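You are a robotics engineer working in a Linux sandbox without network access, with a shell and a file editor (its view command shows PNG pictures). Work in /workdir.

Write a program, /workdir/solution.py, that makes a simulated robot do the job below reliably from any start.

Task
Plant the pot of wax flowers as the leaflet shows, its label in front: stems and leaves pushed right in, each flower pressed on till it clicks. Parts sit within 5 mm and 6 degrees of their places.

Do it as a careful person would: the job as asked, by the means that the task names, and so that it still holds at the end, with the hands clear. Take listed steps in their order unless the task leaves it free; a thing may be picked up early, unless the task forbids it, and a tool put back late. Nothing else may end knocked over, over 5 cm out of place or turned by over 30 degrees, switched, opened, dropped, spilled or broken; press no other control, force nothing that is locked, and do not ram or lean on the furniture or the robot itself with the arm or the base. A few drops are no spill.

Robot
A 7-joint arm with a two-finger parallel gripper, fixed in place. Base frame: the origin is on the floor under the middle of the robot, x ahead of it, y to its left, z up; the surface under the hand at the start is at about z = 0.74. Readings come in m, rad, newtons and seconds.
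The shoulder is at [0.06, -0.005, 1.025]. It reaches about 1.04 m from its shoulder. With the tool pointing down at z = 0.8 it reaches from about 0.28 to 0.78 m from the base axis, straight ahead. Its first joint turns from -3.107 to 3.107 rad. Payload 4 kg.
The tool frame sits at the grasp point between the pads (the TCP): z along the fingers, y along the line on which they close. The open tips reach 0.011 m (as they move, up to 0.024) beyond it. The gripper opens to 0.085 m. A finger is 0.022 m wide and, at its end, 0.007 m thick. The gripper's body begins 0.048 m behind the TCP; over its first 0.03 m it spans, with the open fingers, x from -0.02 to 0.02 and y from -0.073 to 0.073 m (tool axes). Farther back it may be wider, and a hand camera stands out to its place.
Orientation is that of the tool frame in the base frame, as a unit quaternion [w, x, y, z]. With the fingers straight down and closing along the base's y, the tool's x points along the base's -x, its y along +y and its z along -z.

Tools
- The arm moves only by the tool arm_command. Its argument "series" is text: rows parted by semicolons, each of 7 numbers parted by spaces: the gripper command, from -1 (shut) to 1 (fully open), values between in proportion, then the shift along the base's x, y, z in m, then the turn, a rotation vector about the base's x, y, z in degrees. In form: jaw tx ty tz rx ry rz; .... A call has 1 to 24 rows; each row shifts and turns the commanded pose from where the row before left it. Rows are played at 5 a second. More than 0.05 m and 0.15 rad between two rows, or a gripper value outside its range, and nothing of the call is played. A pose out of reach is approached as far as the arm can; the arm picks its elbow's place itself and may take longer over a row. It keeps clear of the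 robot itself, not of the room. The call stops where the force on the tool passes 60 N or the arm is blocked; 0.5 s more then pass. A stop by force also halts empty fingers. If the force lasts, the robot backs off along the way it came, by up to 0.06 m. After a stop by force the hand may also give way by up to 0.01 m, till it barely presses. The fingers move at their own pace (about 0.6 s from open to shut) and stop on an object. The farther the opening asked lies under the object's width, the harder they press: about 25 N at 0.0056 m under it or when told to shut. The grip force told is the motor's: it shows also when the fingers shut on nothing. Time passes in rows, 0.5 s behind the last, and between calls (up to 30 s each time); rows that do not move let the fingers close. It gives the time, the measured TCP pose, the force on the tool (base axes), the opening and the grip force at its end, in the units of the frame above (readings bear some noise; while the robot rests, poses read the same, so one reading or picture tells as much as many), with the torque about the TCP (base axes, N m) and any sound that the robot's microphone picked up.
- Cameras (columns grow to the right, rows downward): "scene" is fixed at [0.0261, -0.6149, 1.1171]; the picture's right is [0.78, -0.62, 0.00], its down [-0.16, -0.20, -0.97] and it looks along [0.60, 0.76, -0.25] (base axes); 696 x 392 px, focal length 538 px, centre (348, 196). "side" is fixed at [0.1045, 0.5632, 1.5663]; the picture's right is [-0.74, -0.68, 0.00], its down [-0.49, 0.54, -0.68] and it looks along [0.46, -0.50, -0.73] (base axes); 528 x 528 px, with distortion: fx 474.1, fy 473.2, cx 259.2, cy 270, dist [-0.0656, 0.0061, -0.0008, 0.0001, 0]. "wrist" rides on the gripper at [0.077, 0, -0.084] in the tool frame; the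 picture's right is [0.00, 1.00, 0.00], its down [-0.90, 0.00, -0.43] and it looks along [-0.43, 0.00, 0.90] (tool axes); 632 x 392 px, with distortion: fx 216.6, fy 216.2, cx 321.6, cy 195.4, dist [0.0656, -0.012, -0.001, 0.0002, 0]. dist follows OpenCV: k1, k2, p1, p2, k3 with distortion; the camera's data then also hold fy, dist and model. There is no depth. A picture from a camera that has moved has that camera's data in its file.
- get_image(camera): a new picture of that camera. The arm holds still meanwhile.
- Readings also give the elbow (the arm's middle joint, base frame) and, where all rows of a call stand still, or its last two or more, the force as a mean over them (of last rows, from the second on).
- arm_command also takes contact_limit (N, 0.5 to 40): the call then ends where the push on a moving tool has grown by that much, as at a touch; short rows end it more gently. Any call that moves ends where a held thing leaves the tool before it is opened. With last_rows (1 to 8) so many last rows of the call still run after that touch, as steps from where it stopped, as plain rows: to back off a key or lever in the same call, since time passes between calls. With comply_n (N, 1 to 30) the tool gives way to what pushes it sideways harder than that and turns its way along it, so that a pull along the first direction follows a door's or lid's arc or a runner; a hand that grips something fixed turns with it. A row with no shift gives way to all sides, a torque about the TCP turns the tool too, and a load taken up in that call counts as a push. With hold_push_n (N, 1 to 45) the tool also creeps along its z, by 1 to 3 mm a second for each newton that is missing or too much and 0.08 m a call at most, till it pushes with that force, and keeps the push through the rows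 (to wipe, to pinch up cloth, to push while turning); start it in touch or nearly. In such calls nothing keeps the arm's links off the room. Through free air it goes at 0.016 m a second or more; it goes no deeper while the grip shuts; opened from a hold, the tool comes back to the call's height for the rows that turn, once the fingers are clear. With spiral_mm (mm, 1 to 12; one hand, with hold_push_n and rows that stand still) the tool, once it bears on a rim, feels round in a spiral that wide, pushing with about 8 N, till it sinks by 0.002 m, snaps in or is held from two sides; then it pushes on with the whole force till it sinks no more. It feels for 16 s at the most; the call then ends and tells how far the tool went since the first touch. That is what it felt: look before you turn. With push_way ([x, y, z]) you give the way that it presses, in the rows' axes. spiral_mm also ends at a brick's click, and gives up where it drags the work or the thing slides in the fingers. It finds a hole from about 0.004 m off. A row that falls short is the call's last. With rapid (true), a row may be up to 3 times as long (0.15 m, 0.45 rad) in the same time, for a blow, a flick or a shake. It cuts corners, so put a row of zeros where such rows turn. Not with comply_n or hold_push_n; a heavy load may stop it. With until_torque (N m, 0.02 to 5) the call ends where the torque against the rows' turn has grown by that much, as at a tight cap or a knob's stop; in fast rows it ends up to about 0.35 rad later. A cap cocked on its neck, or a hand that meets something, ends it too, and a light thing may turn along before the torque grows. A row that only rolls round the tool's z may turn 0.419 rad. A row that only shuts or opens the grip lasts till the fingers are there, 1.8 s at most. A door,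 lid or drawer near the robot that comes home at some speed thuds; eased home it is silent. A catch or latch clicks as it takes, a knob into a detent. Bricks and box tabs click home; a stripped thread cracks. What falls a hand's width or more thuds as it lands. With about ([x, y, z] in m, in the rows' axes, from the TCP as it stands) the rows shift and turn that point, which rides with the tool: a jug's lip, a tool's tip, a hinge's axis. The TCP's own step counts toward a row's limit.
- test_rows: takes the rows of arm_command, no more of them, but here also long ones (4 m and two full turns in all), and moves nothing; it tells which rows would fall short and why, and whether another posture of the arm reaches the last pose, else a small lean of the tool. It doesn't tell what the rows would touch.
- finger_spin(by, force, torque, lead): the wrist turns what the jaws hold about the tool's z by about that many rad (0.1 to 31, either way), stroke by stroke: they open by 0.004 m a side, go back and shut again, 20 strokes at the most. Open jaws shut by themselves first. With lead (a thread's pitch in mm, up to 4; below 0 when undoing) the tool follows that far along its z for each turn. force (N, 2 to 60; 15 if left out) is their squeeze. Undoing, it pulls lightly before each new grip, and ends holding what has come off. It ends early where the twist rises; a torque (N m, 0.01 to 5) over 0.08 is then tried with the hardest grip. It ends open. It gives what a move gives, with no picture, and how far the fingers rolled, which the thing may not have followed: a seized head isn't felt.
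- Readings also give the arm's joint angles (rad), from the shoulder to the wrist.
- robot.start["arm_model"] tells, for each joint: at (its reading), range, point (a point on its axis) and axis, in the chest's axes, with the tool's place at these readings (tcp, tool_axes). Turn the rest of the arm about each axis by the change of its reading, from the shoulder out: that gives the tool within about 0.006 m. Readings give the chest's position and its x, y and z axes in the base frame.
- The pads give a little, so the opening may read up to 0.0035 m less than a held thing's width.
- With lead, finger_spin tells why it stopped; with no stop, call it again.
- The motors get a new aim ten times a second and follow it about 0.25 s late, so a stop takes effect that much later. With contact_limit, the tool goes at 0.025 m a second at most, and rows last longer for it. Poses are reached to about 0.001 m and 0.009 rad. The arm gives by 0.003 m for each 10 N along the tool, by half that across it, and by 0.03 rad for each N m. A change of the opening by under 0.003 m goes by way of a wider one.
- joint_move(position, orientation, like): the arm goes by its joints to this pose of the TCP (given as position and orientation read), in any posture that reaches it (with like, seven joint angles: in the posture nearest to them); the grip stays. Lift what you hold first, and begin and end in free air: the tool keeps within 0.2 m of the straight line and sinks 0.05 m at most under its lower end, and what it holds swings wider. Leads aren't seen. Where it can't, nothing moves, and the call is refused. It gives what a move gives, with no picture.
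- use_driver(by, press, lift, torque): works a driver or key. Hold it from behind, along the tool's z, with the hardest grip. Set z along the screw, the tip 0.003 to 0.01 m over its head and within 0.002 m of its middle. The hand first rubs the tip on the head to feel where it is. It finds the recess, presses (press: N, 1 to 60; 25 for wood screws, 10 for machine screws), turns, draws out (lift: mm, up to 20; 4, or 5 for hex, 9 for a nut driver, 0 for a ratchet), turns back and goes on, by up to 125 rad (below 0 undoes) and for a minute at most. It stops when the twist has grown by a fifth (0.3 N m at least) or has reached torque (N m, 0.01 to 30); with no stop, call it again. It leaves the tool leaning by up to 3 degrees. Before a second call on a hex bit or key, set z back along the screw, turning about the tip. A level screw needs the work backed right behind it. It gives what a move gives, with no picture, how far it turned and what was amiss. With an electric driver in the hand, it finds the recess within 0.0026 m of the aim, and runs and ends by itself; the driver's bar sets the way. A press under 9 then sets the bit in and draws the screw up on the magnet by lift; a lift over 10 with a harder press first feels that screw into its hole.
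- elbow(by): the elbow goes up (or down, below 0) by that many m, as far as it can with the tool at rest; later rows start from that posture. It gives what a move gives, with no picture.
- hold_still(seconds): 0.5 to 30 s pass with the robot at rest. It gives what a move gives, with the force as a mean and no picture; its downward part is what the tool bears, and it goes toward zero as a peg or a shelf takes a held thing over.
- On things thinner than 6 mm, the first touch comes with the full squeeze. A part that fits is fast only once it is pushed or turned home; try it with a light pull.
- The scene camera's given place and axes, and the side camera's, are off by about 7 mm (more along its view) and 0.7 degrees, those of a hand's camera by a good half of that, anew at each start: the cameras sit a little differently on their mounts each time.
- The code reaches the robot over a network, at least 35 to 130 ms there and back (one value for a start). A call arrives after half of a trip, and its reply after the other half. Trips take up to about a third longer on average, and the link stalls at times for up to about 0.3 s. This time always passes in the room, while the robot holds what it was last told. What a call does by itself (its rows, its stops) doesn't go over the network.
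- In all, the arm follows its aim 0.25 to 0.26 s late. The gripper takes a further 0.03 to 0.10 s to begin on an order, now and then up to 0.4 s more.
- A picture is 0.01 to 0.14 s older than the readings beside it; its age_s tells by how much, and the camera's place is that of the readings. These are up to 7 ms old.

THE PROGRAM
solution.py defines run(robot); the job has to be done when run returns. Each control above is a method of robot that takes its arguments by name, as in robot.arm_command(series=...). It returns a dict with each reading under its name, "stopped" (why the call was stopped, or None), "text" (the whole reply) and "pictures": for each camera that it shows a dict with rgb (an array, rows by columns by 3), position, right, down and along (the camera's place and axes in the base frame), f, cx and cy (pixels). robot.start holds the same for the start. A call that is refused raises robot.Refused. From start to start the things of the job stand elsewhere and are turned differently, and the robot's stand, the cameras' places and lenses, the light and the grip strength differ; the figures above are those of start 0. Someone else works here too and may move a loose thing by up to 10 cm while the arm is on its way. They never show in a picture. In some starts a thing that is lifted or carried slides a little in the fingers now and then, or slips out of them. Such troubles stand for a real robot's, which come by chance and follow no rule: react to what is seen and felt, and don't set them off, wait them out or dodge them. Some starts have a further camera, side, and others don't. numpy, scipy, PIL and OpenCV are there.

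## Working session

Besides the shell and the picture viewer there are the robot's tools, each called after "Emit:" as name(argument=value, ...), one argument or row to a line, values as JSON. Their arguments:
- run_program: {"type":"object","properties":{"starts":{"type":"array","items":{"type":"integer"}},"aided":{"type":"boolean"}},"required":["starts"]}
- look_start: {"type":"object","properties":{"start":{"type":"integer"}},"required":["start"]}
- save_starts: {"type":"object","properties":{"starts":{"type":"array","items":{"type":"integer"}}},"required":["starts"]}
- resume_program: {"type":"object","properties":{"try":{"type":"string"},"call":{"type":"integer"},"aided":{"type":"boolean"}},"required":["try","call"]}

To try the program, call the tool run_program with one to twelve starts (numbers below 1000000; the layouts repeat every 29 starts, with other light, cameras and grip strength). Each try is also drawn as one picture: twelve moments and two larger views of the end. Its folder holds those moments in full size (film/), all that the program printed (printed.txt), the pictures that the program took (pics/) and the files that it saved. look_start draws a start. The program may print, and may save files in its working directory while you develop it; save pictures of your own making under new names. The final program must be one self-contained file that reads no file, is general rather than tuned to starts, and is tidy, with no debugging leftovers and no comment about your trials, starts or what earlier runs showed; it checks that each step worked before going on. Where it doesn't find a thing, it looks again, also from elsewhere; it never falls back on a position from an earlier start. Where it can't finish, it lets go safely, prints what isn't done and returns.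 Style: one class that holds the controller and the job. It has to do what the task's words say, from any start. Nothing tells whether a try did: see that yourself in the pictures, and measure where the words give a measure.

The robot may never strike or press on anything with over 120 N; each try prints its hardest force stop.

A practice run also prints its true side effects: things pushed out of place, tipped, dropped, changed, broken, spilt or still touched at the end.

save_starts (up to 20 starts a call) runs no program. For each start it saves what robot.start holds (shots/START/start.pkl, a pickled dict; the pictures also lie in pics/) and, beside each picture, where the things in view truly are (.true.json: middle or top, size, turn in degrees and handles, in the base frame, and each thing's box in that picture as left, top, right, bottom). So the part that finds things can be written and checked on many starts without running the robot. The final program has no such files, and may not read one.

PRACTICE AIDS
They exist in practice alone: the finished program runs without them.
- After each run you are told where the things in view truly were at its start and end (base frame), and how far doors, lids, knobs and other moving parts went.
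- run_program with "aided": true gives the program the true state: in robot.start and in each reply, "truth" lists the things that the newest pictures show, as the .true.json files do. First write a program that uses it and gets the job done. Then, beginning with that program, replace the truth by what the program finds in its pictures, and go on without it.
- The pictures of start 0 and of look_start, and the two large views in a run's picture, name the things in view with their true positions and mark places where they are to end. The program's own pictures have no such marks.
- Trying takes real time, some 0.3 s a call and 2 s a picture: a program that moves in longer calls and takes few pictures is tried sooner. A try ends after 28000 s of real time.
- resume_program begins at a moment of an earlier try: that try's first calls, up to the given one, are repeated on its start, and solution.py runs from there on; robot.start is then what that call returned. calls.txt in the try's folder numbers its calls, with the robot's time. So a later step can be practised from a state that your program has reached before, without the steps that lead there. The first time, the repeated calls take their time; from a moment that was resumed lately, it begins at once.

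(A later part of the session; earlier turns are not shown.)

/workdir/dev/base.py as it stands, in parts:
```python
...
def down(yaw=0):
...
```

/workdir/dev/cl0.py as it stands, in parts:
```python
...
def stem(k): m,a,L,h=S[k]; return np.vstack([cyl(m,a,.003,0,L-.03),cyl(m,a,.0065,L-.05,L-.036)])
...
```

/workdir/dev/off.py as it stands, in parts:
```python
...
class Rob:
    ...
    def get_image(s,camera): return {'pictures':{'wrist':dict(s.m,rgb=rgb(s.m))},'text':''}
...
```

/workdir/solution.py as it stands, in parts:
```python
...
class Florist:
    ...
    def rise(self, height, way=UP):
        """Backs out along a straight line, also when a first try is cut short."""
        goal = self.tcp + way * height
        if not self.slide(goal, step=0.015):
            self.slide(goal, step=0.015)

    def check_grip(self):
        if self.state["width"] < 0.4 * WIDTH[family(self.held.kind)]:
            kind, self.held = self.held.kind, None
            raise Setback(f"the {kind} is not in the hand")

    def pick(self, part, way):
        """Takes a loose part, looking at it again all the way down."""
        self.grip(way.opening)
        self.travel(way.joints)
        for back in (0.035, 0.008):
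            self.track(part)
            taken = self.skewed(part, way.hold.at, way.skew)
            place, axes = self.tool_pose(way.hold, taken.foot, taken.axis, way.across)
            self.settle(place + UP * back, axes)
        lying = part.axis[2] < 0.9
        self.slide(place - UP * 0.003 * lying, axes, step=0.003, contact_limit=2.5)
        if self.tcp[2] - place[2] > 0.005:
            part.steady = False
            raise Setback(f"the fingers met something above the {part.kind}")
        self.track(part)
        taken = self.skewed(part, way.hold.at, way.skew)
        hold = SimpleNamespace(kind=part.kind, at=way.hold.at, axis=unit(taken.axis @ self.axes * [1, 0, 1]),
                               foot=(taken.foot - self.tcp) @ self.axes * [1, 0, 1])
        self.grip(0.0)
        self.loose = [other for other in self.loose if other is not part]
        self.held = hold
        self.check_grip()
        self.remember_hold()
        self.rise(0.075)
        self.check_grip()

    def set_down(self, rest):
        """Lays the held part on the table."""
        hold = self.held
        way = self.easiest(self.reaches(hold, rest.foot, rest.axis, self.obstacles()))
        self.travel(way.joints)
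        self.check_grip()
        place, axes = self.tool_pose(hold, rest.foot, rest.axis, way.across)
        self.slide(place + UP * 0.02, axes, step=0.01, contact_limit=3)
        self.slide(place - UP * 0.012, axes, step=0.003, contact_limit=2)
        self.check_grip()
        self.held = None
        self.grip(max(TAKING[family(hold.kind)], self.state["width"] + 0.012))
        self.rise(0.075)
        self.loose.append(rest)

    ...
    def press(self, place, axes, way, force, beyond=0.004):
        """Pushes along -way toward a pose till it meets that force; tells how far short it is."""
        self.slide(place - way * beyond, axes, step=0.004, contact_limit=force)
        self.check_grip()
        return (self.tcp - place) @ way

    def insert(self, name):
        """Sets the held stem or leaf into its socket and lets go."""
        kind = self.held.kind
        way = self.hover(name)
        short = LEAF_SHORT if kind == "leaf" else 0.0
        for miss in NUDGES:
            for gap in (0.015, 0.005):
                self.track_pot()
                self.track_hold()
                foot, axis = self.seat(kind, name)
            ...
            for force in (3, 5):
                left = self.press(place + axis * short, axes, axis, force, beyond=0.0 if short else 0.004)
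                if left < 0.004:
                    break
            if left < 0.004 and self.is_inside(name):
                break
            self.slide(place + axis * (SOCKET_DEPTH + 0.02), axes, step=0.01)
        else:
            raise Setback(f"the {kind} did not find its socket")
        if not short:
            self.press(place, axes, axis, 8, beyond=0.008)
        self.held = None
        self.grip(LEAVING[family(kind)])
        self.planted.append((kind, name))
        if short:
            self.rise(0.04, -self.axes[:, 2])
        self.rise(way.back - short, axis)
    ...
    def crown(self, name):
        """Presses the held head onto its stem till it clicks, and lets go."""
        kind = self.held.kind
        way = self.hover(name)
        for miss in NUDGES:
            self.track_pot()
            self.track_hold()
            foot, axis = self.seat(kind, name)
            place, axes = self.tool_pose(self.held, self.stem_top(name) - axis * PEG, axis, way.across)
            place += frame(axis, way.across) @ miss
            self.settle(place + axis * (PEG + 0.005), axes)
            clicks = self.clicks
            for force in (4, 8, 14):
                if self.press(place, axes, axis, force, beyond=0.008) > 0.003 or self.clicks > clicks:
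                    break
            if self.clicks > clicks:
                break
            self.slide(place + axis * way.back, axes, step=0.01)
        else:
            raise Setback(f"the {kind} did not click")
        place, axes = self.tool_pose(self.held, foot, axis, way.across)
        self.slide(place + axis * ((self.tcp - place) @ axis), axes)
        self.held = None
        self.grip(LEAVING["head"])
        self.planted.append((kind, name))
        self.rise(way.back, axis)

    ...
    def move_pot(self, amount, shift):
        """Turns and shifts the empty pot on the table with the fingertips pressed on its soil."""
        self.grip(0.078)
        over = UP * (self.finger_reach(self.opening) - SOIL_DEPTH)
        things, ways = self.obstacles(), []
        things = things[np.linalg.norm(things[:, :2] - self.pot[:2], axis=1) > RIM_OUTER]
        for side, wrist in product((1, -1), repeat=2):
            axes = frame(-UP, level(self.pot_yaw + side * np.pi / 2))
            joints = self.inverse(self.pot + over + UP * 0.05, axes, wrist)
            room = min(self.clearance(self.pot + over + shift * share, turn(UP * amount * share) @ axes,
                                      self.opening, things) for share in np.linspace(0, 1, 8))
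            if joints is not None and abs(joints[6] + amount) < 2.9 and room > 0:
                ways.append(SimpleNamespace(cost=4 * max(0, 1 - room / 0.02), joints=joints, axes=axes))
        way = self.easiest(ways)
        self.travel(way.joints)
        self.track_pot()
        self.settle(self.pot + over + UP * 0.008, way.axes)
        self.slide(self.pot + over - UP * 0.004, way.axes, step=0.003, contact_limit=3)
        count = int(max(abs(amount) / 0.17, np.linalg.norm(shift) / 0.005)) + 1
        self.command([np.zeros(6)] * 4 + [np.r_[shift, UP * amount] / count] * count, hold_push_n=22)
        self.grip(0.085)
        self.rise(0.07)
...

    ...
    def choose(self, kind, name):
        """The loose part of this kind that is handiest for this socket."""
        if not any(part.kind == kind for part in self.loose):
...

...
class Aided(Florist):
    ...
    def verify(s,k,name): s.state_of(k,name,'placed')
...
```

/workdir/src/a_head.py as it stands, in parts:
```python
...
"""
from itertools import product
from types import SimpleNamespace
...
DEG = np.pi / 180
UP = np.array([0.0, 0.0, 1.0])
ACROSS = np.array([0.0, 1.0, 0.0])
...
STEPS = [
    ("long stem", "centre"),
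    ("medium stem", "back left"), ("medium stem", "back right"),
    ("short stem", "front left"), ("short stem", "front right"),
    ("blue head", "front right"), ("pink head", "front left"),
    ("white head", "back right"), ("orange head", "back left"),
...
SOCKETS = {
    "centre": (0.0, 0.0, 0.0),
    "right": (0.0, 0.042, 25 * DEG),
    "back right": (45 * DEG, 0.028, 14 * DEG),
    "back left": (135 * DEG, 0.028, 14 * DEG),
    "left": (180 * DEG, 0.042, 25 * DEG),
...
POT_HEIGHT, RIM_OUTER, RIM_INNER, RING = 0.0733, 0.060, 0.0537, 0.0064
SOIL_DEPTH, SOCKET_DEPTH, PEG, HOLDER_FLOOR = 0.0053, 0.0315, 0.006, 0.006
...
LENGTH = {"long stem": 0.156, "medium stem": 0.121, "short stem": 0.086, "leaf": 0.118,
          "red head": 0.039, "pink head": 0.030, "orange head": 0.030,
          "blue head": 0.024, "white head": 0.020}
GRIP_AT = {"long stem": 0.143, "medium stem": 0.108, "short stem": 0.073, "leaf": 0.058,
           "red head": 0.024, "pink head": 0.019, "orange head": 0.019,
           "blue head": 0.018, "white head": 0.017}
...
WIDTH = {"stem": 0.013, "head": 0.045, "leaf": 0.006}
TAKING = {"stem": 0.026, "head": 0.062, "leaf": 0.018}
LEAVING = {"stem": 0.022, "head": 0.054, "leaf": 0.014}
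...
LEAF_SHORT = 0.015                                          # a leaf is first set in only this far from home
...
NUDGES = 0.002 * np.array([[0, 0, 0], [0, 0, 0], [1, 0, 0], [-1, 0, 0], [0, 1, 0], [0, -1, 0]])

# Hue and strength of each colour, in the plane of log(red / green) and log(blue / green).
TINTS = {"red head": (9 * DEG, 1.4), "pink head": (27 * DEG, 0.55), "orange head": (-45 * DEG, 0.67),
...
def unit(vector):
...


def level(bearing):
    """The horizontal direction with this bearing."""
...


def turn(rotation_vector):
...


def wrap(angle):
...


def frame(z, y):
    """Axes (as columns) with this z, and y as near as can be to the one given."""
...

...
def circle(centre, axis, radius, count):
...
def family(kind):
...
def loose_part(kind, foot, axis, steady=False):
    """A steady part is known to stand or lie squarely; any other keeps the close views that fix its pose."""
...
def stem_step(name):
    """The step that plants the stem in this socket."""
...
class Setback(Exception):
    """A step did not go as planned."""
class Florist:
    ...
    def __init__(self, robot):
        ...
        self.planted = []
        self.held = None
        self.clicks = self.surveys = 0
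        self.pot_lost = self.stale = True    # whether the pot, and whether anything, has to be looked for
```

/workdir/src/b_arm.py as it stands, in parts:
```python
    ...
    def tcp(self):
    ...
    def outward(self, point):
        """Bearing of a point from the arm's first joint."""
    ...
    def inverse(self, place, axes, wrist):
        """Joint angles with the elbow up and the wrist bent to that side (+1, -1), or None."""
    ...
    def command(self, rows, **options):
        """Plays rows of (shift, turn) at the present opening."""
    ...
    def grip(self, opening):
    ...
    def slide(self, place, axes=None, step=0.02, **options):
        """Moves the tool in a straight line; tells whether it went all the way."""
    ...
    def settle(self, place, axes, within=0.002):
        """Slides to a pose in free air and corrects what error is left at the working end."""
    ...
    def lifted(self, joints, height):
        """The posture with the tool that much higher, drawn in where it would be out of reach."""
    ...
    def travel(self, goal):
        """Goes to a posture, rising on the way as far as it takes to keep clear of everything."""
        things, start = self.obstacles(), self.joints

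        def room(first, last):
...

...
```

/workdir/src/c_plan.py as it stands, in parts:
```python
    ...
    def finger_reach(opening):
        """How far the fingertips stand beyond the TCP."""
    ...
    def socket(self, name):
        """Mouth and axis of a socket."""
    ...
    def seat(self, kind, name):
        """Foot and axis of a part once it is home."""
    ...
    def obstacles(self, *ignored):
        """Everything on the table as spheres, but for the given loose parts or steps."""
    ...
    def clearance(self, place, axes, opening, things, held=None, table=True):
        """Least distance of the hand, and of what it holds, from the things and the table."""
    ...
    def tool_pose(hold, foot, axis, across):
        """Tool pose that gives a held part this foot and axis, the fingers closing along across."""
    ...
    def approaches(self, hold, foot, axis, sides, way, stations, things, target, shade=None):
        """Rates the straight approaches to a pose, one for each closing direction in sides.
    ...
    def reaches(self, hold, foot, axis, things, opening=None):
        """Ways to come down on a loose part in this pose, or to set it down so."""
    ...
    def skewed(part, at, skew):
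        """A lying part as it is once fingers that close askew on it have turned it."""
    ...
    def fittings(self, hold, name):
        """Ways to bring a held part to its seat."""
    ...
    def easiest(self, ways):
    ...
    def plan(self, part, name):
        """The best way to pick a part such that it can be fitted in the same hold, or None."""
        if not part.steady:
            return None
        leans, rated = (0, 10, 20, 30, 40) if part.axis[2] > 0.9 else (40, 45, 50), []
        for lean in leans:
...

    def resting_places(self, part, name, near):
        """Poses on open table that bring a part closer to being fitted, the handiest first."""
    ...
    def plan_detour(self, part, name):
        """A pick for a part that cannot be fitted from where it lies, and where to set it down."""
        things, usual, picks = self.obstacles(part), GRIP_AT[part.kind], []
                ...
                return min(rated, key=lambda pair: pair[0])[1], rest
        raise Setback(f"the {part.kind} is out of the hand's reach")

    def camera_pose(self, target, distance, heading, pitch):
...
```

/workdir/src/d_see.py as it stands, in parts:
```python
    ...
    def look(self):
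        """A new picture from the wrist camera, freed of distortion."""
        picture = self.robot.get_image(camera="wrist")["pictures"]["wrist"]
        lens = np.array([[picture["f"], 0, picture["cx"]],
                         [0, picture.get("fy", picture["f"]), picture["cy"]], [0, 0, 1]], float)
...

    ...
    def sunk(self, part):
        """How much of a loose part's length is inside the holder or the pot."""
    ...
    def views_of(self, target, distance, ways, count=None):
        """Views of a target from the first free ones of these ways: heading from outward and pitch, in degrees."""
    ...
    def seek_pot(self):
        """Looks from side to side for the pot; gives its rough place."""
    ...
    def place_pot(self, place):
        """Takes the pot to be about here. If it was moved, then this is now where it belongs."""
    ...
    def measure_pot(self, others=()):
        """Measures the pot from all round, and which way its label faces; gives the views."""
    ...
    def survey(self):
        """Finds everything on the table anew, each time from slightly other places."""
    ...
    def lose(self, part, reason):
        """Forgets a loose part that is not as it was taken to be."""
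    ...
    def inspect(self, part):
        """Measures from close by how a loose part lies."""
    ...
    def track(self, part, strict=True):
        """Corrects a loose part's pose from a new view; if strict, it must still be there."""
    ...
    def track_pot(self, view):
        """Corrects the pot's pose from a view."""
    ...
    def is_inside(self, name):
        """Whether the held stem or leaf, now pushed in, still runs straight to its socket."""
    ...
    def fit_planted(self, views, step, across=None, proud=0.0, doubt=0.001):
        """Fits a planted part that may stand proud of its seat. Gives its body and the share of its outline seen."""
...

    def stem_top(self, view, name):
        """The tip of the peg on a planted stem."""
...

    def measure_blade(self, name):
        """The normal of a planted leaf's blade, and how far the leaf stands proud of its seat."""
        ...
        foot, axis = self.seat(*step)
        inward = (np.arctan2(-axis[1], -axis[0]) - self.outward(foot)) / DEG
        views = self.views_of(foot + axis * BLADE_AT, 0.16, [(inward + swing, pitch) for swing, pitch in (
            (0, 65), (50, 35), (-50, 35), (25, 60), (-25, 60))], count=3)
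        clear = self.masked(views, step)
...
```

```bash
cd /workdir; cp -r src /tmp/src_bak2; cat > src/e_job.py <<'EOF'

    # ------------------------------------------------------------------ handling

    def rise(self, height, way=None):
        """Backs out along a straight line, also when a first try is cut short."""
        goal = self.tcp + (self.way_out if way is None else way) * height
        if not self.slide(goal, step=0.015):
            self.slide(goal, step=0.015)

    def check_grip(self):
        if self.state["width"] < 0.4 * WIDTH[family(self.held.kind)]:
            kind, self.held, self.stale = self.held.kind, None, True
            raise Setback(f"the {kind} is not in the hand")

    def pick(self, part, way):
        """Takes a loose part, looking at it again all the way down."""
        self.grip(way.opening)
        self.travel(way.joints)
        for back in (0.035, 0.008):
            self.track(part)
            taken = self.skewed(part, way.hold.at, way.skew)
            place, axes = self.tool_pose(way.hold, taken.foot, taken.axis, way.across)
            self.settle(place + UP * back, axes, within=0.002 if back > 0.01 else 0.0012)
        for force in (2.5, 4):
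            self.slide(place - UP * 0.003 * (part.axis[2] < 0.9), axes, step=0.003, contact_limit=force)
            if self.tcp[2] - place[2] < 0.005:
                break
        else:
            part.steady, part.views = False, []
            raise Setback(f"the fingers met something above the {part.kind}")
        self.track(part, strict=False)
        taken = self.skewed(part, way.hold.at, way.skew)
        hold = SimpleNamespace(kind=part.kind, at=way.hold.at, axis=unit(taken.axis @ self.axes * [1, 0, 1]),
                               foot=(taken.foot - self.tcp) @ self.axes * [1, 0, 1])
        self.grip(0.0)
        self.loose, self.held = [other for other in self.loose if other is not part], hold
        self.check_grip()
        hold.view = self.look()
        self.rise(0.075, part.axis if self.sunk(part) else UP)
        self.check_grip()

    def press(self, place, axes, way, force, beyond=0.004):
        """Pushes along -way toward a pose till it meets that force; tells how far short it is."""
        self.slide(place - way * beyond, axes, step=0.004, contact_limit=force)
        self.check_grip()
        return (self.tcp - place) @ way

    def set_down(self, rest):
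        """Lays the held part on the table."""
        hold = self.held
        way = self.easiest(self.reaches(hold, rest.foot, rest.axis, self.obstacles()))
        self.travel(way.joints)
        self.check_grip()
        place, axes = self.tool_pose(hold, rest.foot, rest.axis, way.across)
        self.slide(place + UP * 0.02, axes, step=0.01, contact_limit=3)
        for force in (2, 4, 6):
            if self.press(place, axes, UP, force, beyond=0.012) < 0.003:
                break
        self.held = None
        self.grip(max(TAKING[family(hold.kind)], self.state["width"] + 0.012))
        self.loose.append(loose_part(hold.kind, rest.foot, rest.axis))
        self.rise(0.075)

    def put_away(self):
        """Lays down a part that could not be fitted; a stem or leaf as flat as the hold allows."""
        self.check_grip()
        kind, things = self.held.kind, self.obstacles()
        name = next(step[1] for step in STEPS if step[0] == kind and step not in self.planted)
        rests = list(islice(self.resting_places(loose_part(kind, self.tcp, UP), name, self.tcp), 15))
        for tilt, rest in product((0, 15, 30, 45), rests):
            rest = loose_part(kind, rest.foot, unit(rest.axis + UP * np.tan(tilt * DEG)))
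            if self.reaches(self.held, rest.foot, rest.axis, things):
                self.stale |= tilt > 0
                return self.set_down(rest)
        raise Setback(f"there is no place to lay the {kind} down")

    def move_aside(self, part, way, rest):
        self.pick(part, way)
        self.set_down(rest)

    def observe(self):
        """Measures the pot and the hold again; gives the view."""
        view = self.look()
        self.check_grip()
        self.track_pot(view)
        self.track_hold(view)
        return view

    def hover(self, name):
        """Brings the held part over its seat, first high enough to see whether the pot is still there."""
        self.travel(self.lifted(self.easiest(self.fittings(self.held, name)).joints, 0.06))
        self.observe()
        way = self.easiest(self.fittings(self.held, name))
        self.travel(way.joints)
        self.way_out = self.socket(name)[1]
        return way

    def insert(self, name):
        """Sets the held stem or leaf into its socket and lets go."""
        kind = self.held.kind
        way = self.hover(name)
        short = LEAF_SHORT if kind == "leaf" else 0.0
        for miss in NUDGES:
            for gap in (0.015, 0.005):
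                self.observe()
                foot, axis = self.seat(kind, name)
                place, axes = self.tool_pose(self.held, foot, axis, way.across)
                place += frame(axis, way.across) @ miss
                self.settle(place + axis * (SOCKET_DEPTH + gap), axes, within=0.002 if gap > 0.01 else 0.0009)
            for force in (3, 5):
                left = self.press(place + axis * short, axes, axis, force, beyond=0.0 if short else 0.004)
                if left < 0.004:
                    break
            if left < 0.004 and self.is_inside(name):
                break
            self.slide(place + axis * (SOCKET_DEPTH + 0.02), axes, step=0.01)
        else:
            raise Setback(f"the {kind} did not find its socket")
        if not short:
            self.press(place, axes, axis, 8, beyond=0.008)
        self.held = None
        self.grip(LEAVING[family(kind)])
        if short:
            self.rise(0.04, -self.axes[:, 2])
        self.rise(way.back - short)

    def crown(self, name, views):
        """Presses the held head onto its stem, which these views show, till it clicks; then lets go."""
        kind = self.held.kind
        way = self.hover(name)
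        for miss in NUDGES:
            views.append(self.observe())
            foot, axis = self.seat(kind, name)
            place, axes = self.tool_pose(self.held, self.stem_top(views, name) - axis * PEG, axis, way.across)
            place += frame(axis, way.across) @ miss
            self.settle(place + axis * (PEG + 0.005), axes, within=0.0009)
            clicks, views = self.clicks, []
            for force in (4, 8, 14):
                if self.press(place, axes, axis, force, beyond=0.008) > 0.003 or self.clicks > clicks:
                    break
            if self.clicks > clicks:
                break
            self.slide(place + axis * way.back, axes, step=0.01)
        else:
            raise Setback(f"the {kind} did not click")
        place, axes = self.tool_pose(self.held, foot, axis, way.across)
        self.slide(place + axis * ((self.tcp - place) @ axis), axes)
        self.held = None
        self.grip(LEAVING["head"])
        self.rise(way.back)

    def square(self, name):
        """Tells whether a leaf is home and faces the front. If not, pinches its blade, turns it and pushes it in."""
        normal, proud = self.measure_blade(name)
        foot, axis = self.seat("leaf", name)
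        front = level(self.pot_yaw - np.pi / 2)
        normal = normal * np.sign(normal @ front)
        error = np.arctan2(np.cross(normal, front) @ axis, normal @ front)
        self.debug("blade error", name, error / DEG, proud)
        if name in self.pushed and abs(error) < 4 * DEG and proud < 0.003:
            return True
        things, ways = self.obstacles(("leaf", name)), []
        for lean, share, side in product((0, 10, 20, -10), (0, 0.25, 0.5), (1, -1)):
            along = -np.array([np.sin(lean * DEG), 0.0, np.cos(lean * DEG)])
            hold = SimpleNamespace(kind="leaf", foot=UP * 0.018 - along * 0.104, axis=along)
            opening = 0.02 + 0.022 * abs(np.sin(share * error))
            first, last = (self.approaches(hold, foot, axis, [side * across], axis,
                                           [(back, width) for back in (0.0, 0.02, 0.04, 0.075)], things, foot + axis * 0.1)
                           for across, width in ((turn(axis * share * error) @ normal, opening), (front, 0.018)))
            for way, end in product(first, last):
                if np.abs(way.joints - end.joints).max() < 2:
                    way.cost += end.cost + 0.02 * abs(lean) + 3 * abs(share * error)
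                    way.opening, way.end = opening, end.across
                    ways.append(way)
        way = self.easiest(ways)
        self.grip(way.opening)
        self.travel(way.joints)
        self.way_out = axis
        self.track_pot(self.look())
        foot, axis = self.seat("leaf", name)
        place, axes = self.tool_pose(way.hold, foot, axis, way.across)
        self.settle(place + axis * 0.04, axes)
        self.slide(place, axes, step=0.005, contact_limit=4)
        self.grip(0.0)
        place, axes = self.tool_pose(way.hold, foot, axis, way.end)
        self.slide(place + axis * ((self.tcp - place) @ axis), axes)
        self.slide(place - axis * 0.018, axes, step=0.003, contact_limit=4)
        self.grip(0.018)
        self.rise(0.06)
        self.pushed.add(name)
        return False

    def beside_pot(self):
        """The obstacles other than the pot."""
        things = self.obstacles()
        return things[(np.linalg.norm(things[:, :2] - self.pot[:2], axis=1) > RIM_OUTER) | (things[:, 2] < self.table + 0.012)]

    def move_pot(self, amount, shift):
        """Turns and shifts the empty pot on the table with the fingertips pressed on its soil."""
        self.grip(0.078)
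        over, things, ways = UP * (self.finger_reach(self.opening) - SOIL_DEPTH), self.beside_pot(), []
        for side, wrist in product((1, -1), repeat=2):
            axes = frame(-UP, level(self.pot_yaw + side * np.pi / 2))
            joints = self.inverse(self.pot + over + UP * 0.05, axes, wrist)
            room = min(self.clearance(self.pot + over + shift * share, turn(UP * amount * share) @ axes,
                                      self.opening, things) for share in np.linspace(0, 1, 8))
            if joints is not None and abs(joints[6] + amount) < 2.9 and room > 0:
                ways.append(SimpleNamespace(cost=4 * max(0, 1 - room / 0.02), joints=joints, axes=axes))
        way = self.easiest(ways)
        self.travel(way.joints)
        self.track_pot(self.look())
        self.settle(self.pot + over + UP * 0.008, way.axes)
        self.slide(self.pot + over - UP * 0.004, way.axes, step=0.003, contact_limit=3)
        count = int(max(abs(amount) / 0.17, np.linalg.norm(shift) / 0.005)) + 1
        self.command([np.zeros(6)] * 4 + [np.r_[shift, UP * amount] / count] * count, hold_push_n=22)
        self.grip(0.085)
        self.rise(0.07)
        self.pot, self.pot_yaw = self.pot + shift, self.pot_yaw + amount
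        self.measure_pot()

    # ------------------------------------------------------------------- the job

    def shift_from(self, point):
        """The shift that takes the pot farthest from a point while it keeps clear of other things."""
        things = self.beside_pot()
        radii = things[:, 3] + np.where(things[:, 2] < self.table + 0.012, 0.046, RIM_OUTER)

        def room(shift):
            return np.linalg.norm(things[:, :2] - (self.pot + shift)[:2], axis=1) - radii

        shifts = [shift for shift in circle(np.zeros(3), UP, 0.04, 24)
                  if (room(shift) > np.minimum(room(0.0), 0.01)).all()]
        return max(shifts, key=lambda shift: np.linalg.norm(self.pot + shift - point), default=None)

    def make_room(self):
        """Moves a leaf away from the pot while that is still empty and can itself give way; tells whether none is near."""
        for leaf in self.loose:
            middle = leaf.foot + leaf.axis * GRIP_AT["leaf"]
            if leaf.kind == "leaf" and np.linalg.norm((middle - self.pot)[:2]) < 0.13:
                self.make_sure_of(leaf)
                detour, shift = self.plan_detour(leaf, "left"), self.shift_from(middle)
                if (detour is None or detour[0].cost > 3) and shift is not None and np.linalg.norm(self.pot - self.home) < 0.02:
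                    self.move_pot(0.0, shift)
                elif detour is not None:
                    self.move_aside(leaf, *detour)
                else:
                    continue
                return False
        return True

    def face_label(self):
        """Tells whether the pot is where it stood with its label toward the robot; if not, turns it so."""
        error, shift = wrap(np.arctan2(self.pot[1], self.pot[0]) - np.pi / 2 - self.pot_yaw), self.home - self.pot
        astray = np.linalg.norm(shift) > 0.02
        if abs(error) < 6 * DEG and not astray:
            return True
        self.move_pot(np.clip(1.06 * error, -110 * DEG, 110 * DEG), shift * [1, 1, 0] * astray)
        return False

    def make_sure_of(self, part):
        if not part.steady and not part.views:
            self.inspect(part)

    def choose(self, kind, name):
        """The loose part of this kind that is handiest for this socket."""
        parts = [part for part in self.loose if part.kind == kind]
        if not parts:
            self.stale = True
            raise Setback(f"the {kind} was not seen")
        return min(parts, key=lambda part: np.linalg.norm(part.foot - self.socket(name)[0]) + (not part.steady))

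    def fit(self, kind, name):
        """Fits a part, or lays it where it can be taken better."""
        head = family(kind) == "head"
        part = self.choose(kind, name)
        self.make_sure_of(part)
        way = self.plan(part, name)
        if way is None:
            detour = self.plan_detour(part, name)
            if detour is None:
                self.lose(part, "is out of the hand's reach")
            return self.move_aside(part, *detour)
        views = self.verify(stem_step(name)) if head else []
        self.pick(part, self.plan(part, name) if head else way)
        if abs(self.state["width"] / WIDTH[family(kind)] - 1) > 0.3:
            raise Setback(f"the {kind} is not held as planned")
        try:
            self.crown(name, views) if head else self.insert(name)
        except Setback:
            # A stem or leaf that has left the fingers may have dropped into its socket.
            if head or self.held is not None:
                raise
            self.rise(0.075)
        self.planted.append((kind, name))
        if kind != "leaf":
            self.verify((kind, name), [self.look()])

    def carry_out(self, kind, name):
        """Works on a step; tells whether it is done."""
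        if stem_step(name) not in self.planted:
            self.pushed.discard(name)
            self.fit(*stem_step(name))
        elif (kind, name) not in self.planted:
            self.fit(kind, name)
        return (kind, name) in self.planted and (kind != "leaf" or self.square(name))

    def audit(self):
        """Looks once more whether every flower is in its place."""
        views = self.views_of(self.pot + UP * 0.08, 0.22, ((250, 60), (180, 65), (110, 60), (40, 60)))
        for step in STEPS:
            if family(step[0]) == "head" and step in self.planted:
                self.verify(step, views)
        return True

    def recover(self):
        """Finds what was lost and empties the hand."""
        if self.pot_lost and self.pot is not None:
            self.place_pot(self.seek_pot())
            self.measure_pot()
        if self.held is not None:
            self.put_away()

    def persist(self, task, *details):
        """Repeats a task till it tells that it is done, putting right what went wrong; tells whether it was."""
        for _ in range(TRIES):
            try:
                self.recover()
                if self.stale:
                    self.survey()
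                if task(*details):
                    return True
            except (Setback, self.robot.Refused) as trouble:
                print(f"Setback: {trouble}.")
                self.debug("setback", trouble)
                if self.tcp[2] < self.table + 0.3:
                    self.rise(0.06)
        return False

    def plant(self):
        """Does the job as far as it can; gives what is left undone."""
        if not (self.persist(self.make_room) or self.pot is not None) or not self.persist(self.face_label):
            return ["the pot is not turned with its label in front", "nothing is planted"]
        for _ in range(2):
            for index, step in enumerate(STEPS):
                if not self.persist(self.carry_out, *step):
                    return [f"{kind} ({name})" for kind, name in STEPS[index:]]
            self.persist(self.audit)
            if len(self.planted) == len(STEPS):
                return []
        return [f"{kind} ({name})" for kind, name in STEPS if (kind, name) not in self.planted]

    def work(self):
        undone = self.plant()
        for _ in range(3):
            try:
                if self.held is not None:
                    self.put_away()
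                self.travel(self.lifted(self.joints, max(0.0, self.table + 0.35 - self.tcp[2])))
                break
            except (Setback, self.robot.Refused) as trouble:
                print(f"Setback: {trouble}.")
        print(f"Not done: {'; '.join(undone)}." if undone else "The pot is planted.")
EOF
python - <<'EOF'
import re
p='/workdir/src/a_head.py'; s=open(p).read()
s=s.replace("from itertools import product","from itertools import islice, product")
s=s.replace("# Hue and strength","TRIES = 14                                                  # at one task, before it is given up\n\n# Hue and strength")
s=s.replace("        self.held = None\n","        self.pushed = set()             # the sockets whose leaves have been pushed home\n        self.held = None\n        self.way_out = UP               # along which the hand can leave the work\n")
open(p,'w').write(s)
p='/workdir/src/b_arm.py'; s=open(p).read()
s=s.replace("        things, start = self.obstacles(), self.joints\n","        things, start, self.way_out = self.obstacles(), self.joints, UP\n")
open(p,'w').write(s)
p='/workdir/src/c_plan.py'; s=open(p).read()
s=s.replace('''and where to set it down."""''','''and where to set it down; or None."""''')
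s=s.replace('''        raise Setback(f"the {part.kind} is out of the hand's reach")\n''','''        return None\n''')
open(p,'w').write(s)
p='/workdir/src/d_see.py'; s=open(p).read()
s=s.replace('''        picture = self.robot.get_image(camera="wrist")["pictures"]["wrist"]
''','''        reply = self.robot.get_image(camera="wrist")
        self.take({**self.state, **reply})
        picture = reply["pictures"]["wrist"]
''')
old=s[s.index("    def stem_top(self"):s.index("    def measure_blade")]
new='''    def verify(self, step, views=()):
        """Makes sure that a part is in its seat, from new views if these do not show it; gives the views that do."""
        foot, axis = self.seat(*step)
        top = foot + axis * (LENGTH[step[0]] - 0.015)
        for ways in (None, ((250, 55), (130, 55), (190, 60), (40, 60)), ((300, 45), (60, 45), (180, 75), (220, 70))):
            if ways:
                self.grip(0.006)
                views = self.views_of(top, 0.16, ways, count=2)
            body, support = self.fit_planted(views, step, doubt=0.002) if views else (None, 0.0)
            self.debug("verify", step, body, support)
            if support > 0.3 and abs((body.place - foot) @ axis) < 0.005:
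                return views
        self.planted.remove(step)
        self.stale = True
        raise Setback(f"the {step[0]} is not in its place")

    def stem_top(self, views, name):
        """The tip of the peg on a planted stem."""
        step = stem_step(name)
        body, support = self.fit_planted(views, step)
        self.debug("stem top", step, body, support)
        if support < 0.3:
            raise Setback(f"the {step[0]} is not to be seen in its socket")
        return body.place + body.axes[:, 2] * LENGTH[step[0]]

'''
s=s.replace(old,new)
s=s.replace('''        inward = (np.arctan2(-axis[1], -axis[0]) - self.outward(foot)) / DEG
''','''        inward = (np.arctan2(-axis[1], -axis[0]) - self.outward(foot)) / DEG
        self.grip(0.006)
''')
open(p,'w').write(s)
EOF
cat > dev/harness.py <<'EOF'


import pickle,builtins,time,traceback,inspect
_log=open('log.txt','w')
def log(*a): builtins.print(*a,file=_log,flush=True)
def print(*a): log('##',*a)
np.set_printoptions(precision=4,suppress=True,linewidth=200)
NAMES={'red rose head':'red head','pink peony head':'pink head','orange succulent head':'orange head','blue blossom head':'blue head','white daisy head':'white head','leaf pick':'leaf'}
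def mm(v): return '['+' '.join('%.1f'%(x*1000) for x in v)+']'
class Rec:
    def __init__(s,robot):
        s.r=robot; s.start=robot.start; s.Refused=robot.Refused; s.f=open('replies.pkl','wb'); s.n=0; s.pics=0; s.put('start',{},robot.start)
    def put(s,name,k,o):
        if isinstance(o,dict) and o.get('pictures'): o=dict(o,pictures={c:{a:b for a,b in p.items() if a!='rgb'} for c,p in o['pictures'].items()})
        pickle.dump((name,k,o),s.f); s.f.flush()
    def __getattr__(s,name):
        def call(**k):
            s.n+=1; s.pics+=name=='get_image'
            try: o=getattr(s.r,name)(**k)
            except s.Refused as e: s.put(name,k,str(e)); log('  refused',name,str(e)[:80]); raise
            s.put(name,k,o); return o
        return call
class Logged(Florist):
    T=[]; known={}
    def look(s):
        v=super().look(); v.n=s.robot.pics; s.T=[dict(t,kind=NAMES.get(t['name'],t['name'])) for t in s.state.get('truth') or []]
        s.seen=getattr(s,'seen',[])[-40:]+[s.T]
        return v
    def near(s,kind,c,back=1):
        for T in [sum(s.seen[-back:],[])]:
            L=[t for t in T if t['kind']==kind]
            if L: return min(L,key=lambda t:np.linalg.norm(t['centre']-c))
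    def err(s,kind,foot,axis,back=1,F=np.eye(3)):
        c=foot+axis*LENGTH[kind]/2; t=s.near(kind,c,back)
        if t is None: return '(no truth)'
        d=c-t['centre']; tl=np.degrees(np.arccos(np.clip(axis[2],-1,1)))
        return '%s%s tilt %.0f/%.0f'%('!!' if np.linalg.norm(d)>0.005 or abs(tl-t['tilt'])>8 else '',mm(d@F),tl,t['tilt'])+(' yaw %.0f'%(wrap(np.arctan2(axis[1],axis[0])+np.pi/2-t['yaw']*DEG)/DEG) if t['tilt']>45 else '')
    def poterr(s,p,y):
        L=[t for t in s.T if 'clay' in t['name']]
        return '(no truth)' if not L else '%s %.1f'%(mm(p-np.r_[L[0]['centre'][:2],0.8133]),wrap(y-L[0]['yaw']*DEG)/DEG)
    def at(s): return 't%.0f c%d p%d'%(s.state['time_s'],s.robot.n,s.robot.pics)
    def take(s,r):
        super().take(r); st=s.state['stopped']
        if st and 'as was asked' not in st: log('  !! stop',s.at(),st[:90])
        H=[l for l in s.state['text'].split('\n') if 'heard' in l]
        if H: log('  ',s.at(),H)
    def swing(s,g):
        super().swing(g)
        if np.abs(s.joints-g).max()>0.2: log('  !! posture off',g,s.joints)
    def find_parts(s,V):
        r=super().find_parts(V); log(' found',len(s.loose),r,s.at(),len(V),'views')
        for p in s.loose:
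            e=s.err(p.kind,p.foot,p.axis,len(V))
            if '!!' in e or len(s.planted): log('   ',p.kind,p.steady,p.foot.round(3),e)
        return r
    def debug(s,tag,*a):
        if tag=='pot fit': log('  pot fit',s.poterr(a[0],a[1]*DEG),a[2],mm(a[3]),s.at())
        elif tag=='pot tracked': log('    pot %s %.2f'%(s.poterr(a[0].place,np.arctan2(a[0].axes[1,0],a[0].axes[0,0])),a[1]),s.at())
        elif tag=='inspected': log('  inspected',a[0].kind,a[0].steady,s.err(a[0].kind,a[0].foot,a[0].axis),'%.2f'%a[1],a[2],s.at())
        elif tag=='tracked': log('    tracked',s.err(a[0].kind,a[0].foot,a[0].axis,1,s.axes),'%.2f moved %.1f'%(a[1],a[2]*1000),s.at())
        elif tag=='hold': log('    hold %.2f slide %.0f swing %.0f'%(a[0],a[1]*1000,a[2]),a[3].round(1))
        elif tag=='drift': log('    drift %.1f %.2f'%a)
        elif tag in('verify','stem top','blade'):
            st,b,su=a[:3]
            if b is not None:
                f,ax=s.seat(*st); F=s.axes if tag=='stem top' else frame(ax,level(s.pot_yaw+SOCKETS[st[1]][0]+np.pi/2))
                log('   ',tag,st[0],'%.2f'%su,'top off',mm((b.place-f+(b.axes[:,2]-ax)*LENGTH[st[0]])@F),'err',s.err(st[0],b.place,b.axes[:,2],1,F),s.at())
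        elif tag=='blade error':
            f,ax=s.seat('leaf',a[0]); t=s.near('leaf',f+ax*.06)
            log('  blade error %.1f proud %.1f'%(a[1],a[2]*1000),t and ('true yaw %.0f'%(wrap(2*(t['yaw']*DEG-s.pot_yaw))/2/DEG),mm((t['centre']-f-ax*.059)@frame(ax,ACROSS))))
        elif tag in('inside','label','pot score'): log('   ',tag,np.round(a,2))
        elif tag in('leaflet','holder'): log('   ',tag,'%.2f'%a[0])
        elif tag=='setback': log('  ',s.at())
    def inhand(s):
        h=s.held; log('    inhand',s.err(h.kind,s.tcp+s.axes@h.foot,s.axes@h.axis,1,s.axes),'w',s.state['width'])
    def track_hold(s,v):
        try: super().track_hold(v)
        finally: s.inhand()
    def pick(s,part,w):
        log(part.kind,s.at(),'lean %.0f'%(np.arctan2(-w.hold.axis[0],-w.hold.axis[2])/DEG),'at %.3f skew %.0f room %.1f cost %.1f'%(w.hold.at,w.skew/DEG,w.room*1000,w.cost)); super().pick(part,w)
    def set_down(s,r): log('  set down',r.foot.round(3),r.axis.round(2),s.at()); super().set_down(r)
    def move_pot(s,a,sh): log('move pot %.0f'%(a/DEG),mm(sh),s.at()); super().move_pot(a,sh)
    def hover(s,name):
        w=super().hover(name); log('  fit',name,'room %.1f cost %.1f'%(w.room*1000,w.cost)); return w
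    def press(s,p,R,a,F,**k):
        e0=s.tcp-p+(s.axes-R)@s.held.foot; r=super().press(p,R,a,F,**k); e=s.tcp-p+(s.axes-R)@s.held.foot; f=frame(a,R[:,1]); log('  press',F,mm(e0@f),mm(e@f),s.state['ft_force'],bool(s.state['stopped'])); return r

def run(robot):
    s=Logged(Rec(robot))
    try: s.work(); log('END',s.at())
    except Exception: log(traceback.format_exc()); builtins.print('CRASH')
EOF
cat > mk.sh <<'EOF'
#!/bin/bash
cd /workdir; cat src/a_head.py src/b_arm.py src/c_plan.py src/d_see.py src/e_job.py dev/harness.py > solution.py; python -m py_compile solution.py; python -m pyflakes solution.py 2>/dev/null | head
EOF
chmod +x mk.sh; ./mk.sh
```

```text
(no output)
```

Emit:
run_program(
  starts=[0,32,44,57],
  aided=true,
)

```text
start 0: the program ran to its end; ended at 1137 s after 816 calls; force stops 0; side effects: none; picture: runs/027_start0/film.png
truly, at the start (base frame, m): clay flower pot middle [0.576, 0.153, 0.777], turned -96.0 degrees; short stem middle [0.621, 0.352, 0.789], turned -95.0 degrees; short stem middle [0.617, 0.303, 0.789], turned -95.0 degrees; medium stem middle [0.679, 0.372, 0.806], turned -95.0 degrees; medium stem middle [0.675, 0.322, 0.806], turned -95.0 degrees; long stem middle [0.686, 0.422, 0.824], turned -95.0 degrees; leaf pick middle [0.654, -0.102, 0.745], turned 61.0 degrees; leaf pick middle [0.505, 0.278, 0.745], turned -61.0 degrees; pink peony head middle [0.689, -0.192, 0.755], turned -148.0 degrees; blue blossom head middle [0.462, -0.034, 0.752], turned -27.0 degrees; orange succulent head middle [0.608, -0.008, 0.755], turned -24.0 degrees; white daisy head middle [0.584, -0.197, 0.75], turned 113.0 degrees; red rose head middle [0.452, 0.059, 0.759], turned -106.0 degrees; dried moss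 pack middle [0.86, -0.33, 0.785], turned -95.0 degrees
truly, at the end (base frame, m): clay flower pot middle [0.582, 0.156, 0.777], turned -76.0 degrees; short stem middle [0.565, 0.129, 0.824], turned -75.0 degrees; short stem middle [0.554, 0.173, 0.824], turned -55.0 degrees; medium stem middle [0.614, 0.137, 0.841], turned -43.0 degrees; medium stem middle [0.601, 0.188, 0.841], turned -86.0 degrees; long stem middle [0.583, 0.154, 0.86], turned -86.0 degrees; leaf pick middle [0.595, 0.103, 0.838], turned -74.0 degrees; leaf pick middle [0.568, 0.21, 0.838], turned -76.0 degrees; pink peony head middle [0.542, 0.181, 0.875], turned -99.0 degrees; blue blossom head middle [0.558, 0.116, 0.871], turned -46.0 degrees; orange succulent head middle [0.611, 0.205, 0.908], turned -34.0 degrees; white daisy head middle [0.629, 0.128, 0.903], turned -165.0 degrees; red rose head middle [0.584, 0.151, 0.951], turned -129.0 degrees; flower pot leaflet middle [0.869, 0.11, 0.873], turned -90.0 degrees; stem holder middle [0.649, 0.35, 0.756], turned -95.0 degrees

start 32: the program ran to its end; ended at 1249 s after 878 calls; force stops 0; side effects: none; picture: runs/027_start32/film.png
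truly, at the start (base frame, m): clay flower pot middle [0.622, 0.03, 0.777], turned -100.0 degrees; short stem middle [0.582, 0.345, 0.789], turned -90.0 degrees; short stem middle [0.582, 0.295, 0.789], turned -90.0 degrees; medium stem middle [0.638, 0.37, 0.806], turned -90.0 degrees; medium stem middle [0.638, 0.32, 0.806], turned -90.0 degrees; long stem middle [0.64, 0.421, 0.824], turned -90.0 degrees; leaf pick middle [0.706, 0.248, 0.745], turned 150.0 degrees; leaf pick middle [0.478, 0.326, 0.745], turned 155.0 degrees; pink peony head middle [0.622, -0.151, 0.755], turned -119.0 degrees; blue blossom head middle [0.751, -0.169, 0.752], turned -106.0 degrees; orange succulent head middle [0.338, -0.142, 0.755], turned 102.0 degrees; white daisy head middle [0.709, 0.193, 0.75], turned -44.0 degrees; red rose head middle [0.661, -0.258, 0.759], turned -166.0 degrees
truly, at the end (base frame, m): clay flower pot middle [0.624, 0.03, 0.777], turned -89.0 degrees; short stem middle [0.602, 0.007, 0.824], turned 179.0 degrees; short stem middle [0.601, 0.052, 0.824], turned -72.0 degrees; medium stem middle [0.651, 0.004, 0.841], turned -123.0 degrees; medium stem middle [0.65, 0.056, 0.841], turned -105.0 degrees; long stem middle [0.622, 0.03, 0.86], turned -118.0 degrees; leaf pick middle [0.624, 0.085, 0.838], turned -89.0 degrees; leaf pick middle [0.625, -0.025, 0.838], turned 90.0 degrees; pink peony head middle [0.591, 0.063, 0.875], turned -92.0 degrees; blue blossom head middle [0.592, -0.004, 0.871], turned -76.0 degrees; orange succulent head middle [0.664, 0.07, 0.908], turned 86.0 degrees; white daisy head middle [0.664, -0.009, 0.903], turned -87.0 degrees; red rose head middle [0.619, 0.03, 0.951], turned -142.0 degrees; flower pot leaflet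 middle [0.869, 0.11, 0.873], turned -90.0 degrees

start 44: the program ran to its end; ended at 1146 s after 795 calls; force stops 0; side effects: none; picture: runs/027_start44/film.png
truly, at the start (base frame, m): clay flower pot middle [0.599, 0.103, 0.777], turned -79.0 degrees; short stem middle [0.606, 0.34, 0.789], turned -121.0 degrees; short stem middle [0.581, 0.297, 0.789], turned -121.0 degrees; medium stem middle [0.667, 0.333, 0.806], turned -121.0 degrees; medium stem middle [0.641, 0.29, 0.806], turned -121.0 degrees; long stem middle [0.694, 0.375, 0.824], turned -121.0 degrees; leaf pick middle [0.64, 0.154, 0.745], turned -130.0 degrees; leaf pick middle [0.485, 0.043, 0.745], turned -171.0 degrees; pink peony head middle [0.475, -0.13, 0.755], turned 173.0 degrees; blue blossom head middle [0.592, -0.139, 0.752], turned 49.0 degrees; orange succulent head middle [0.645, -0.287, 0.755], turned 9.0 degrees; white daisy head middle [0.622, -0.015, 0.75], turned 33.0 degrees; red rose head middle [0.675, -0.156, 0.759], turned -115.0 degrees; stem holder middle [0.63, 0.325, 0.756], turned -121.0 degrees
truly, at the end (base frame, m): clay flower pot middle [0.605, 0.101, 0.777], turned -79.0 degrees; short stem middle [0.587, 0.074, 0.824], turned 179.0 degrees; short stem middle [0.578, 0.119, 0.824], turned -114.0 degrees; medium stem middle [0.636, 0.081, 0.841], turned -109.0 degrees; medium stem middle [0.626, 0.132, 0.841], turned -135.0 degrees; long stem middle [0.606, 0.103, 0.86], turned -106.0 degrees; leaf pick middle [0.594, 0.155, 0.838], turned 97.0 degrees; leaf pick middle [0.616, 0.047, 0.838], turned -85.0 degrees; pink peony head middle [0.567, 0.127, 0.875], turned -139.0 degrees; blue blossom head middle [0.581, 0.063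, 0.872], turned 23.0 degrees; orange succulent head middle [0.637, 0.149, 0.908], turned 3.0 degrees; white daisy head middle [0.65, 0.071, 0.903], turned 75.0 degrees; red rose head middle [0.608, 0.104, 0.951], turned -81.0 degrees; flower pot leaflet middle [0.865, 0.049, 0.873], turned -91.0 degrees; stem holder middle [0.63, 0.325, 0.756], turned -121.0 degrees

start 57: the program ran to its end; ended at 1198 s after 839 calls; force stops 0; side effects: none; picture: runs/027_start57/film.png
truly, at the start (base frame, m): clay flower pot middle [0.68, 0.104, 0.777], turned -179.0 degrees; short stem middle [0.503, 0.289, 0.789], turned -86.0 degrees; short stem middle [0.506, 0.239, 0.789], turned -86.0 degrees; medium stem middle [0.557, 0.317, 0.806], turned -86.0 degrees; medium stem middle [0.56, 0.267, 0.806], turned -86.0 degrees; long stem middle [0.556, 0.368, 0.824], turned -86.0 degrees; leaf pick middle [0.43, 0.309, 0.745], turned 159.0 degrees; leaf pick middle [0.697, 0.504, 0.745], turned -126.0 degrees; pink peony head middle [0.527, 0.001, 0.755], turned -104.0 degrees; blue blossom head middle [0.5, 0.132, 0.752], turned -19.0 degrees; orange succulent head middle [0.615, -0.238, 0.755], turned -109.0 degrees; white daisy head middle [0.404, -0.037, 0.75], turned 113.0 degrees; red rose head middle [0.803, -0.149, 0.759], turned -97.0 degrees
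truly, at the end (base frame, m): clay flower pot middle [0.687, 0.104, 0.777], turned -78.0 degrees; short stem middle [0.67, 0.077, 0.824], turned -162.0 degrees; short stem middle [0.66, 0.122, 0.824], turned -75.0 degrees; medium stem middle [0.718, 0.084, 0.841], turned -128.0 degrees; medium stem middle [0.707, 0.135, 0.841], turned -127.0 degrees; long stem middle [0.687, 0.106, 0.86], turned -66.0 degrees; leaf pick middle [0.676, 0.158, 0.838], turned 102.0 degrees; leaf pick middle [0.699, 0.05, 0.838], turned -77.0 degrees; pink peony head middle [0.648, 0.13, 0.875], turned -66.0 degrees; blue blossom head middle [0.662, 0.065, 0.871], turned -54.0 degrees; orange succulent head middle [0.718, 0.151, 0.908], turned -100.0 degrees; white daisy head middle [0.734, 0.074, 0.903], turned -168.0 degrees; red rose head middle [0.686, 0.108, 0.951], turned -58.0 degrees; flower pot leaflet middle [0.866, 0.149, 0.873], turned -94.0 degrees; stem holder middle [0.531, 0.291, 0.756], turned -86.0 degrees
```

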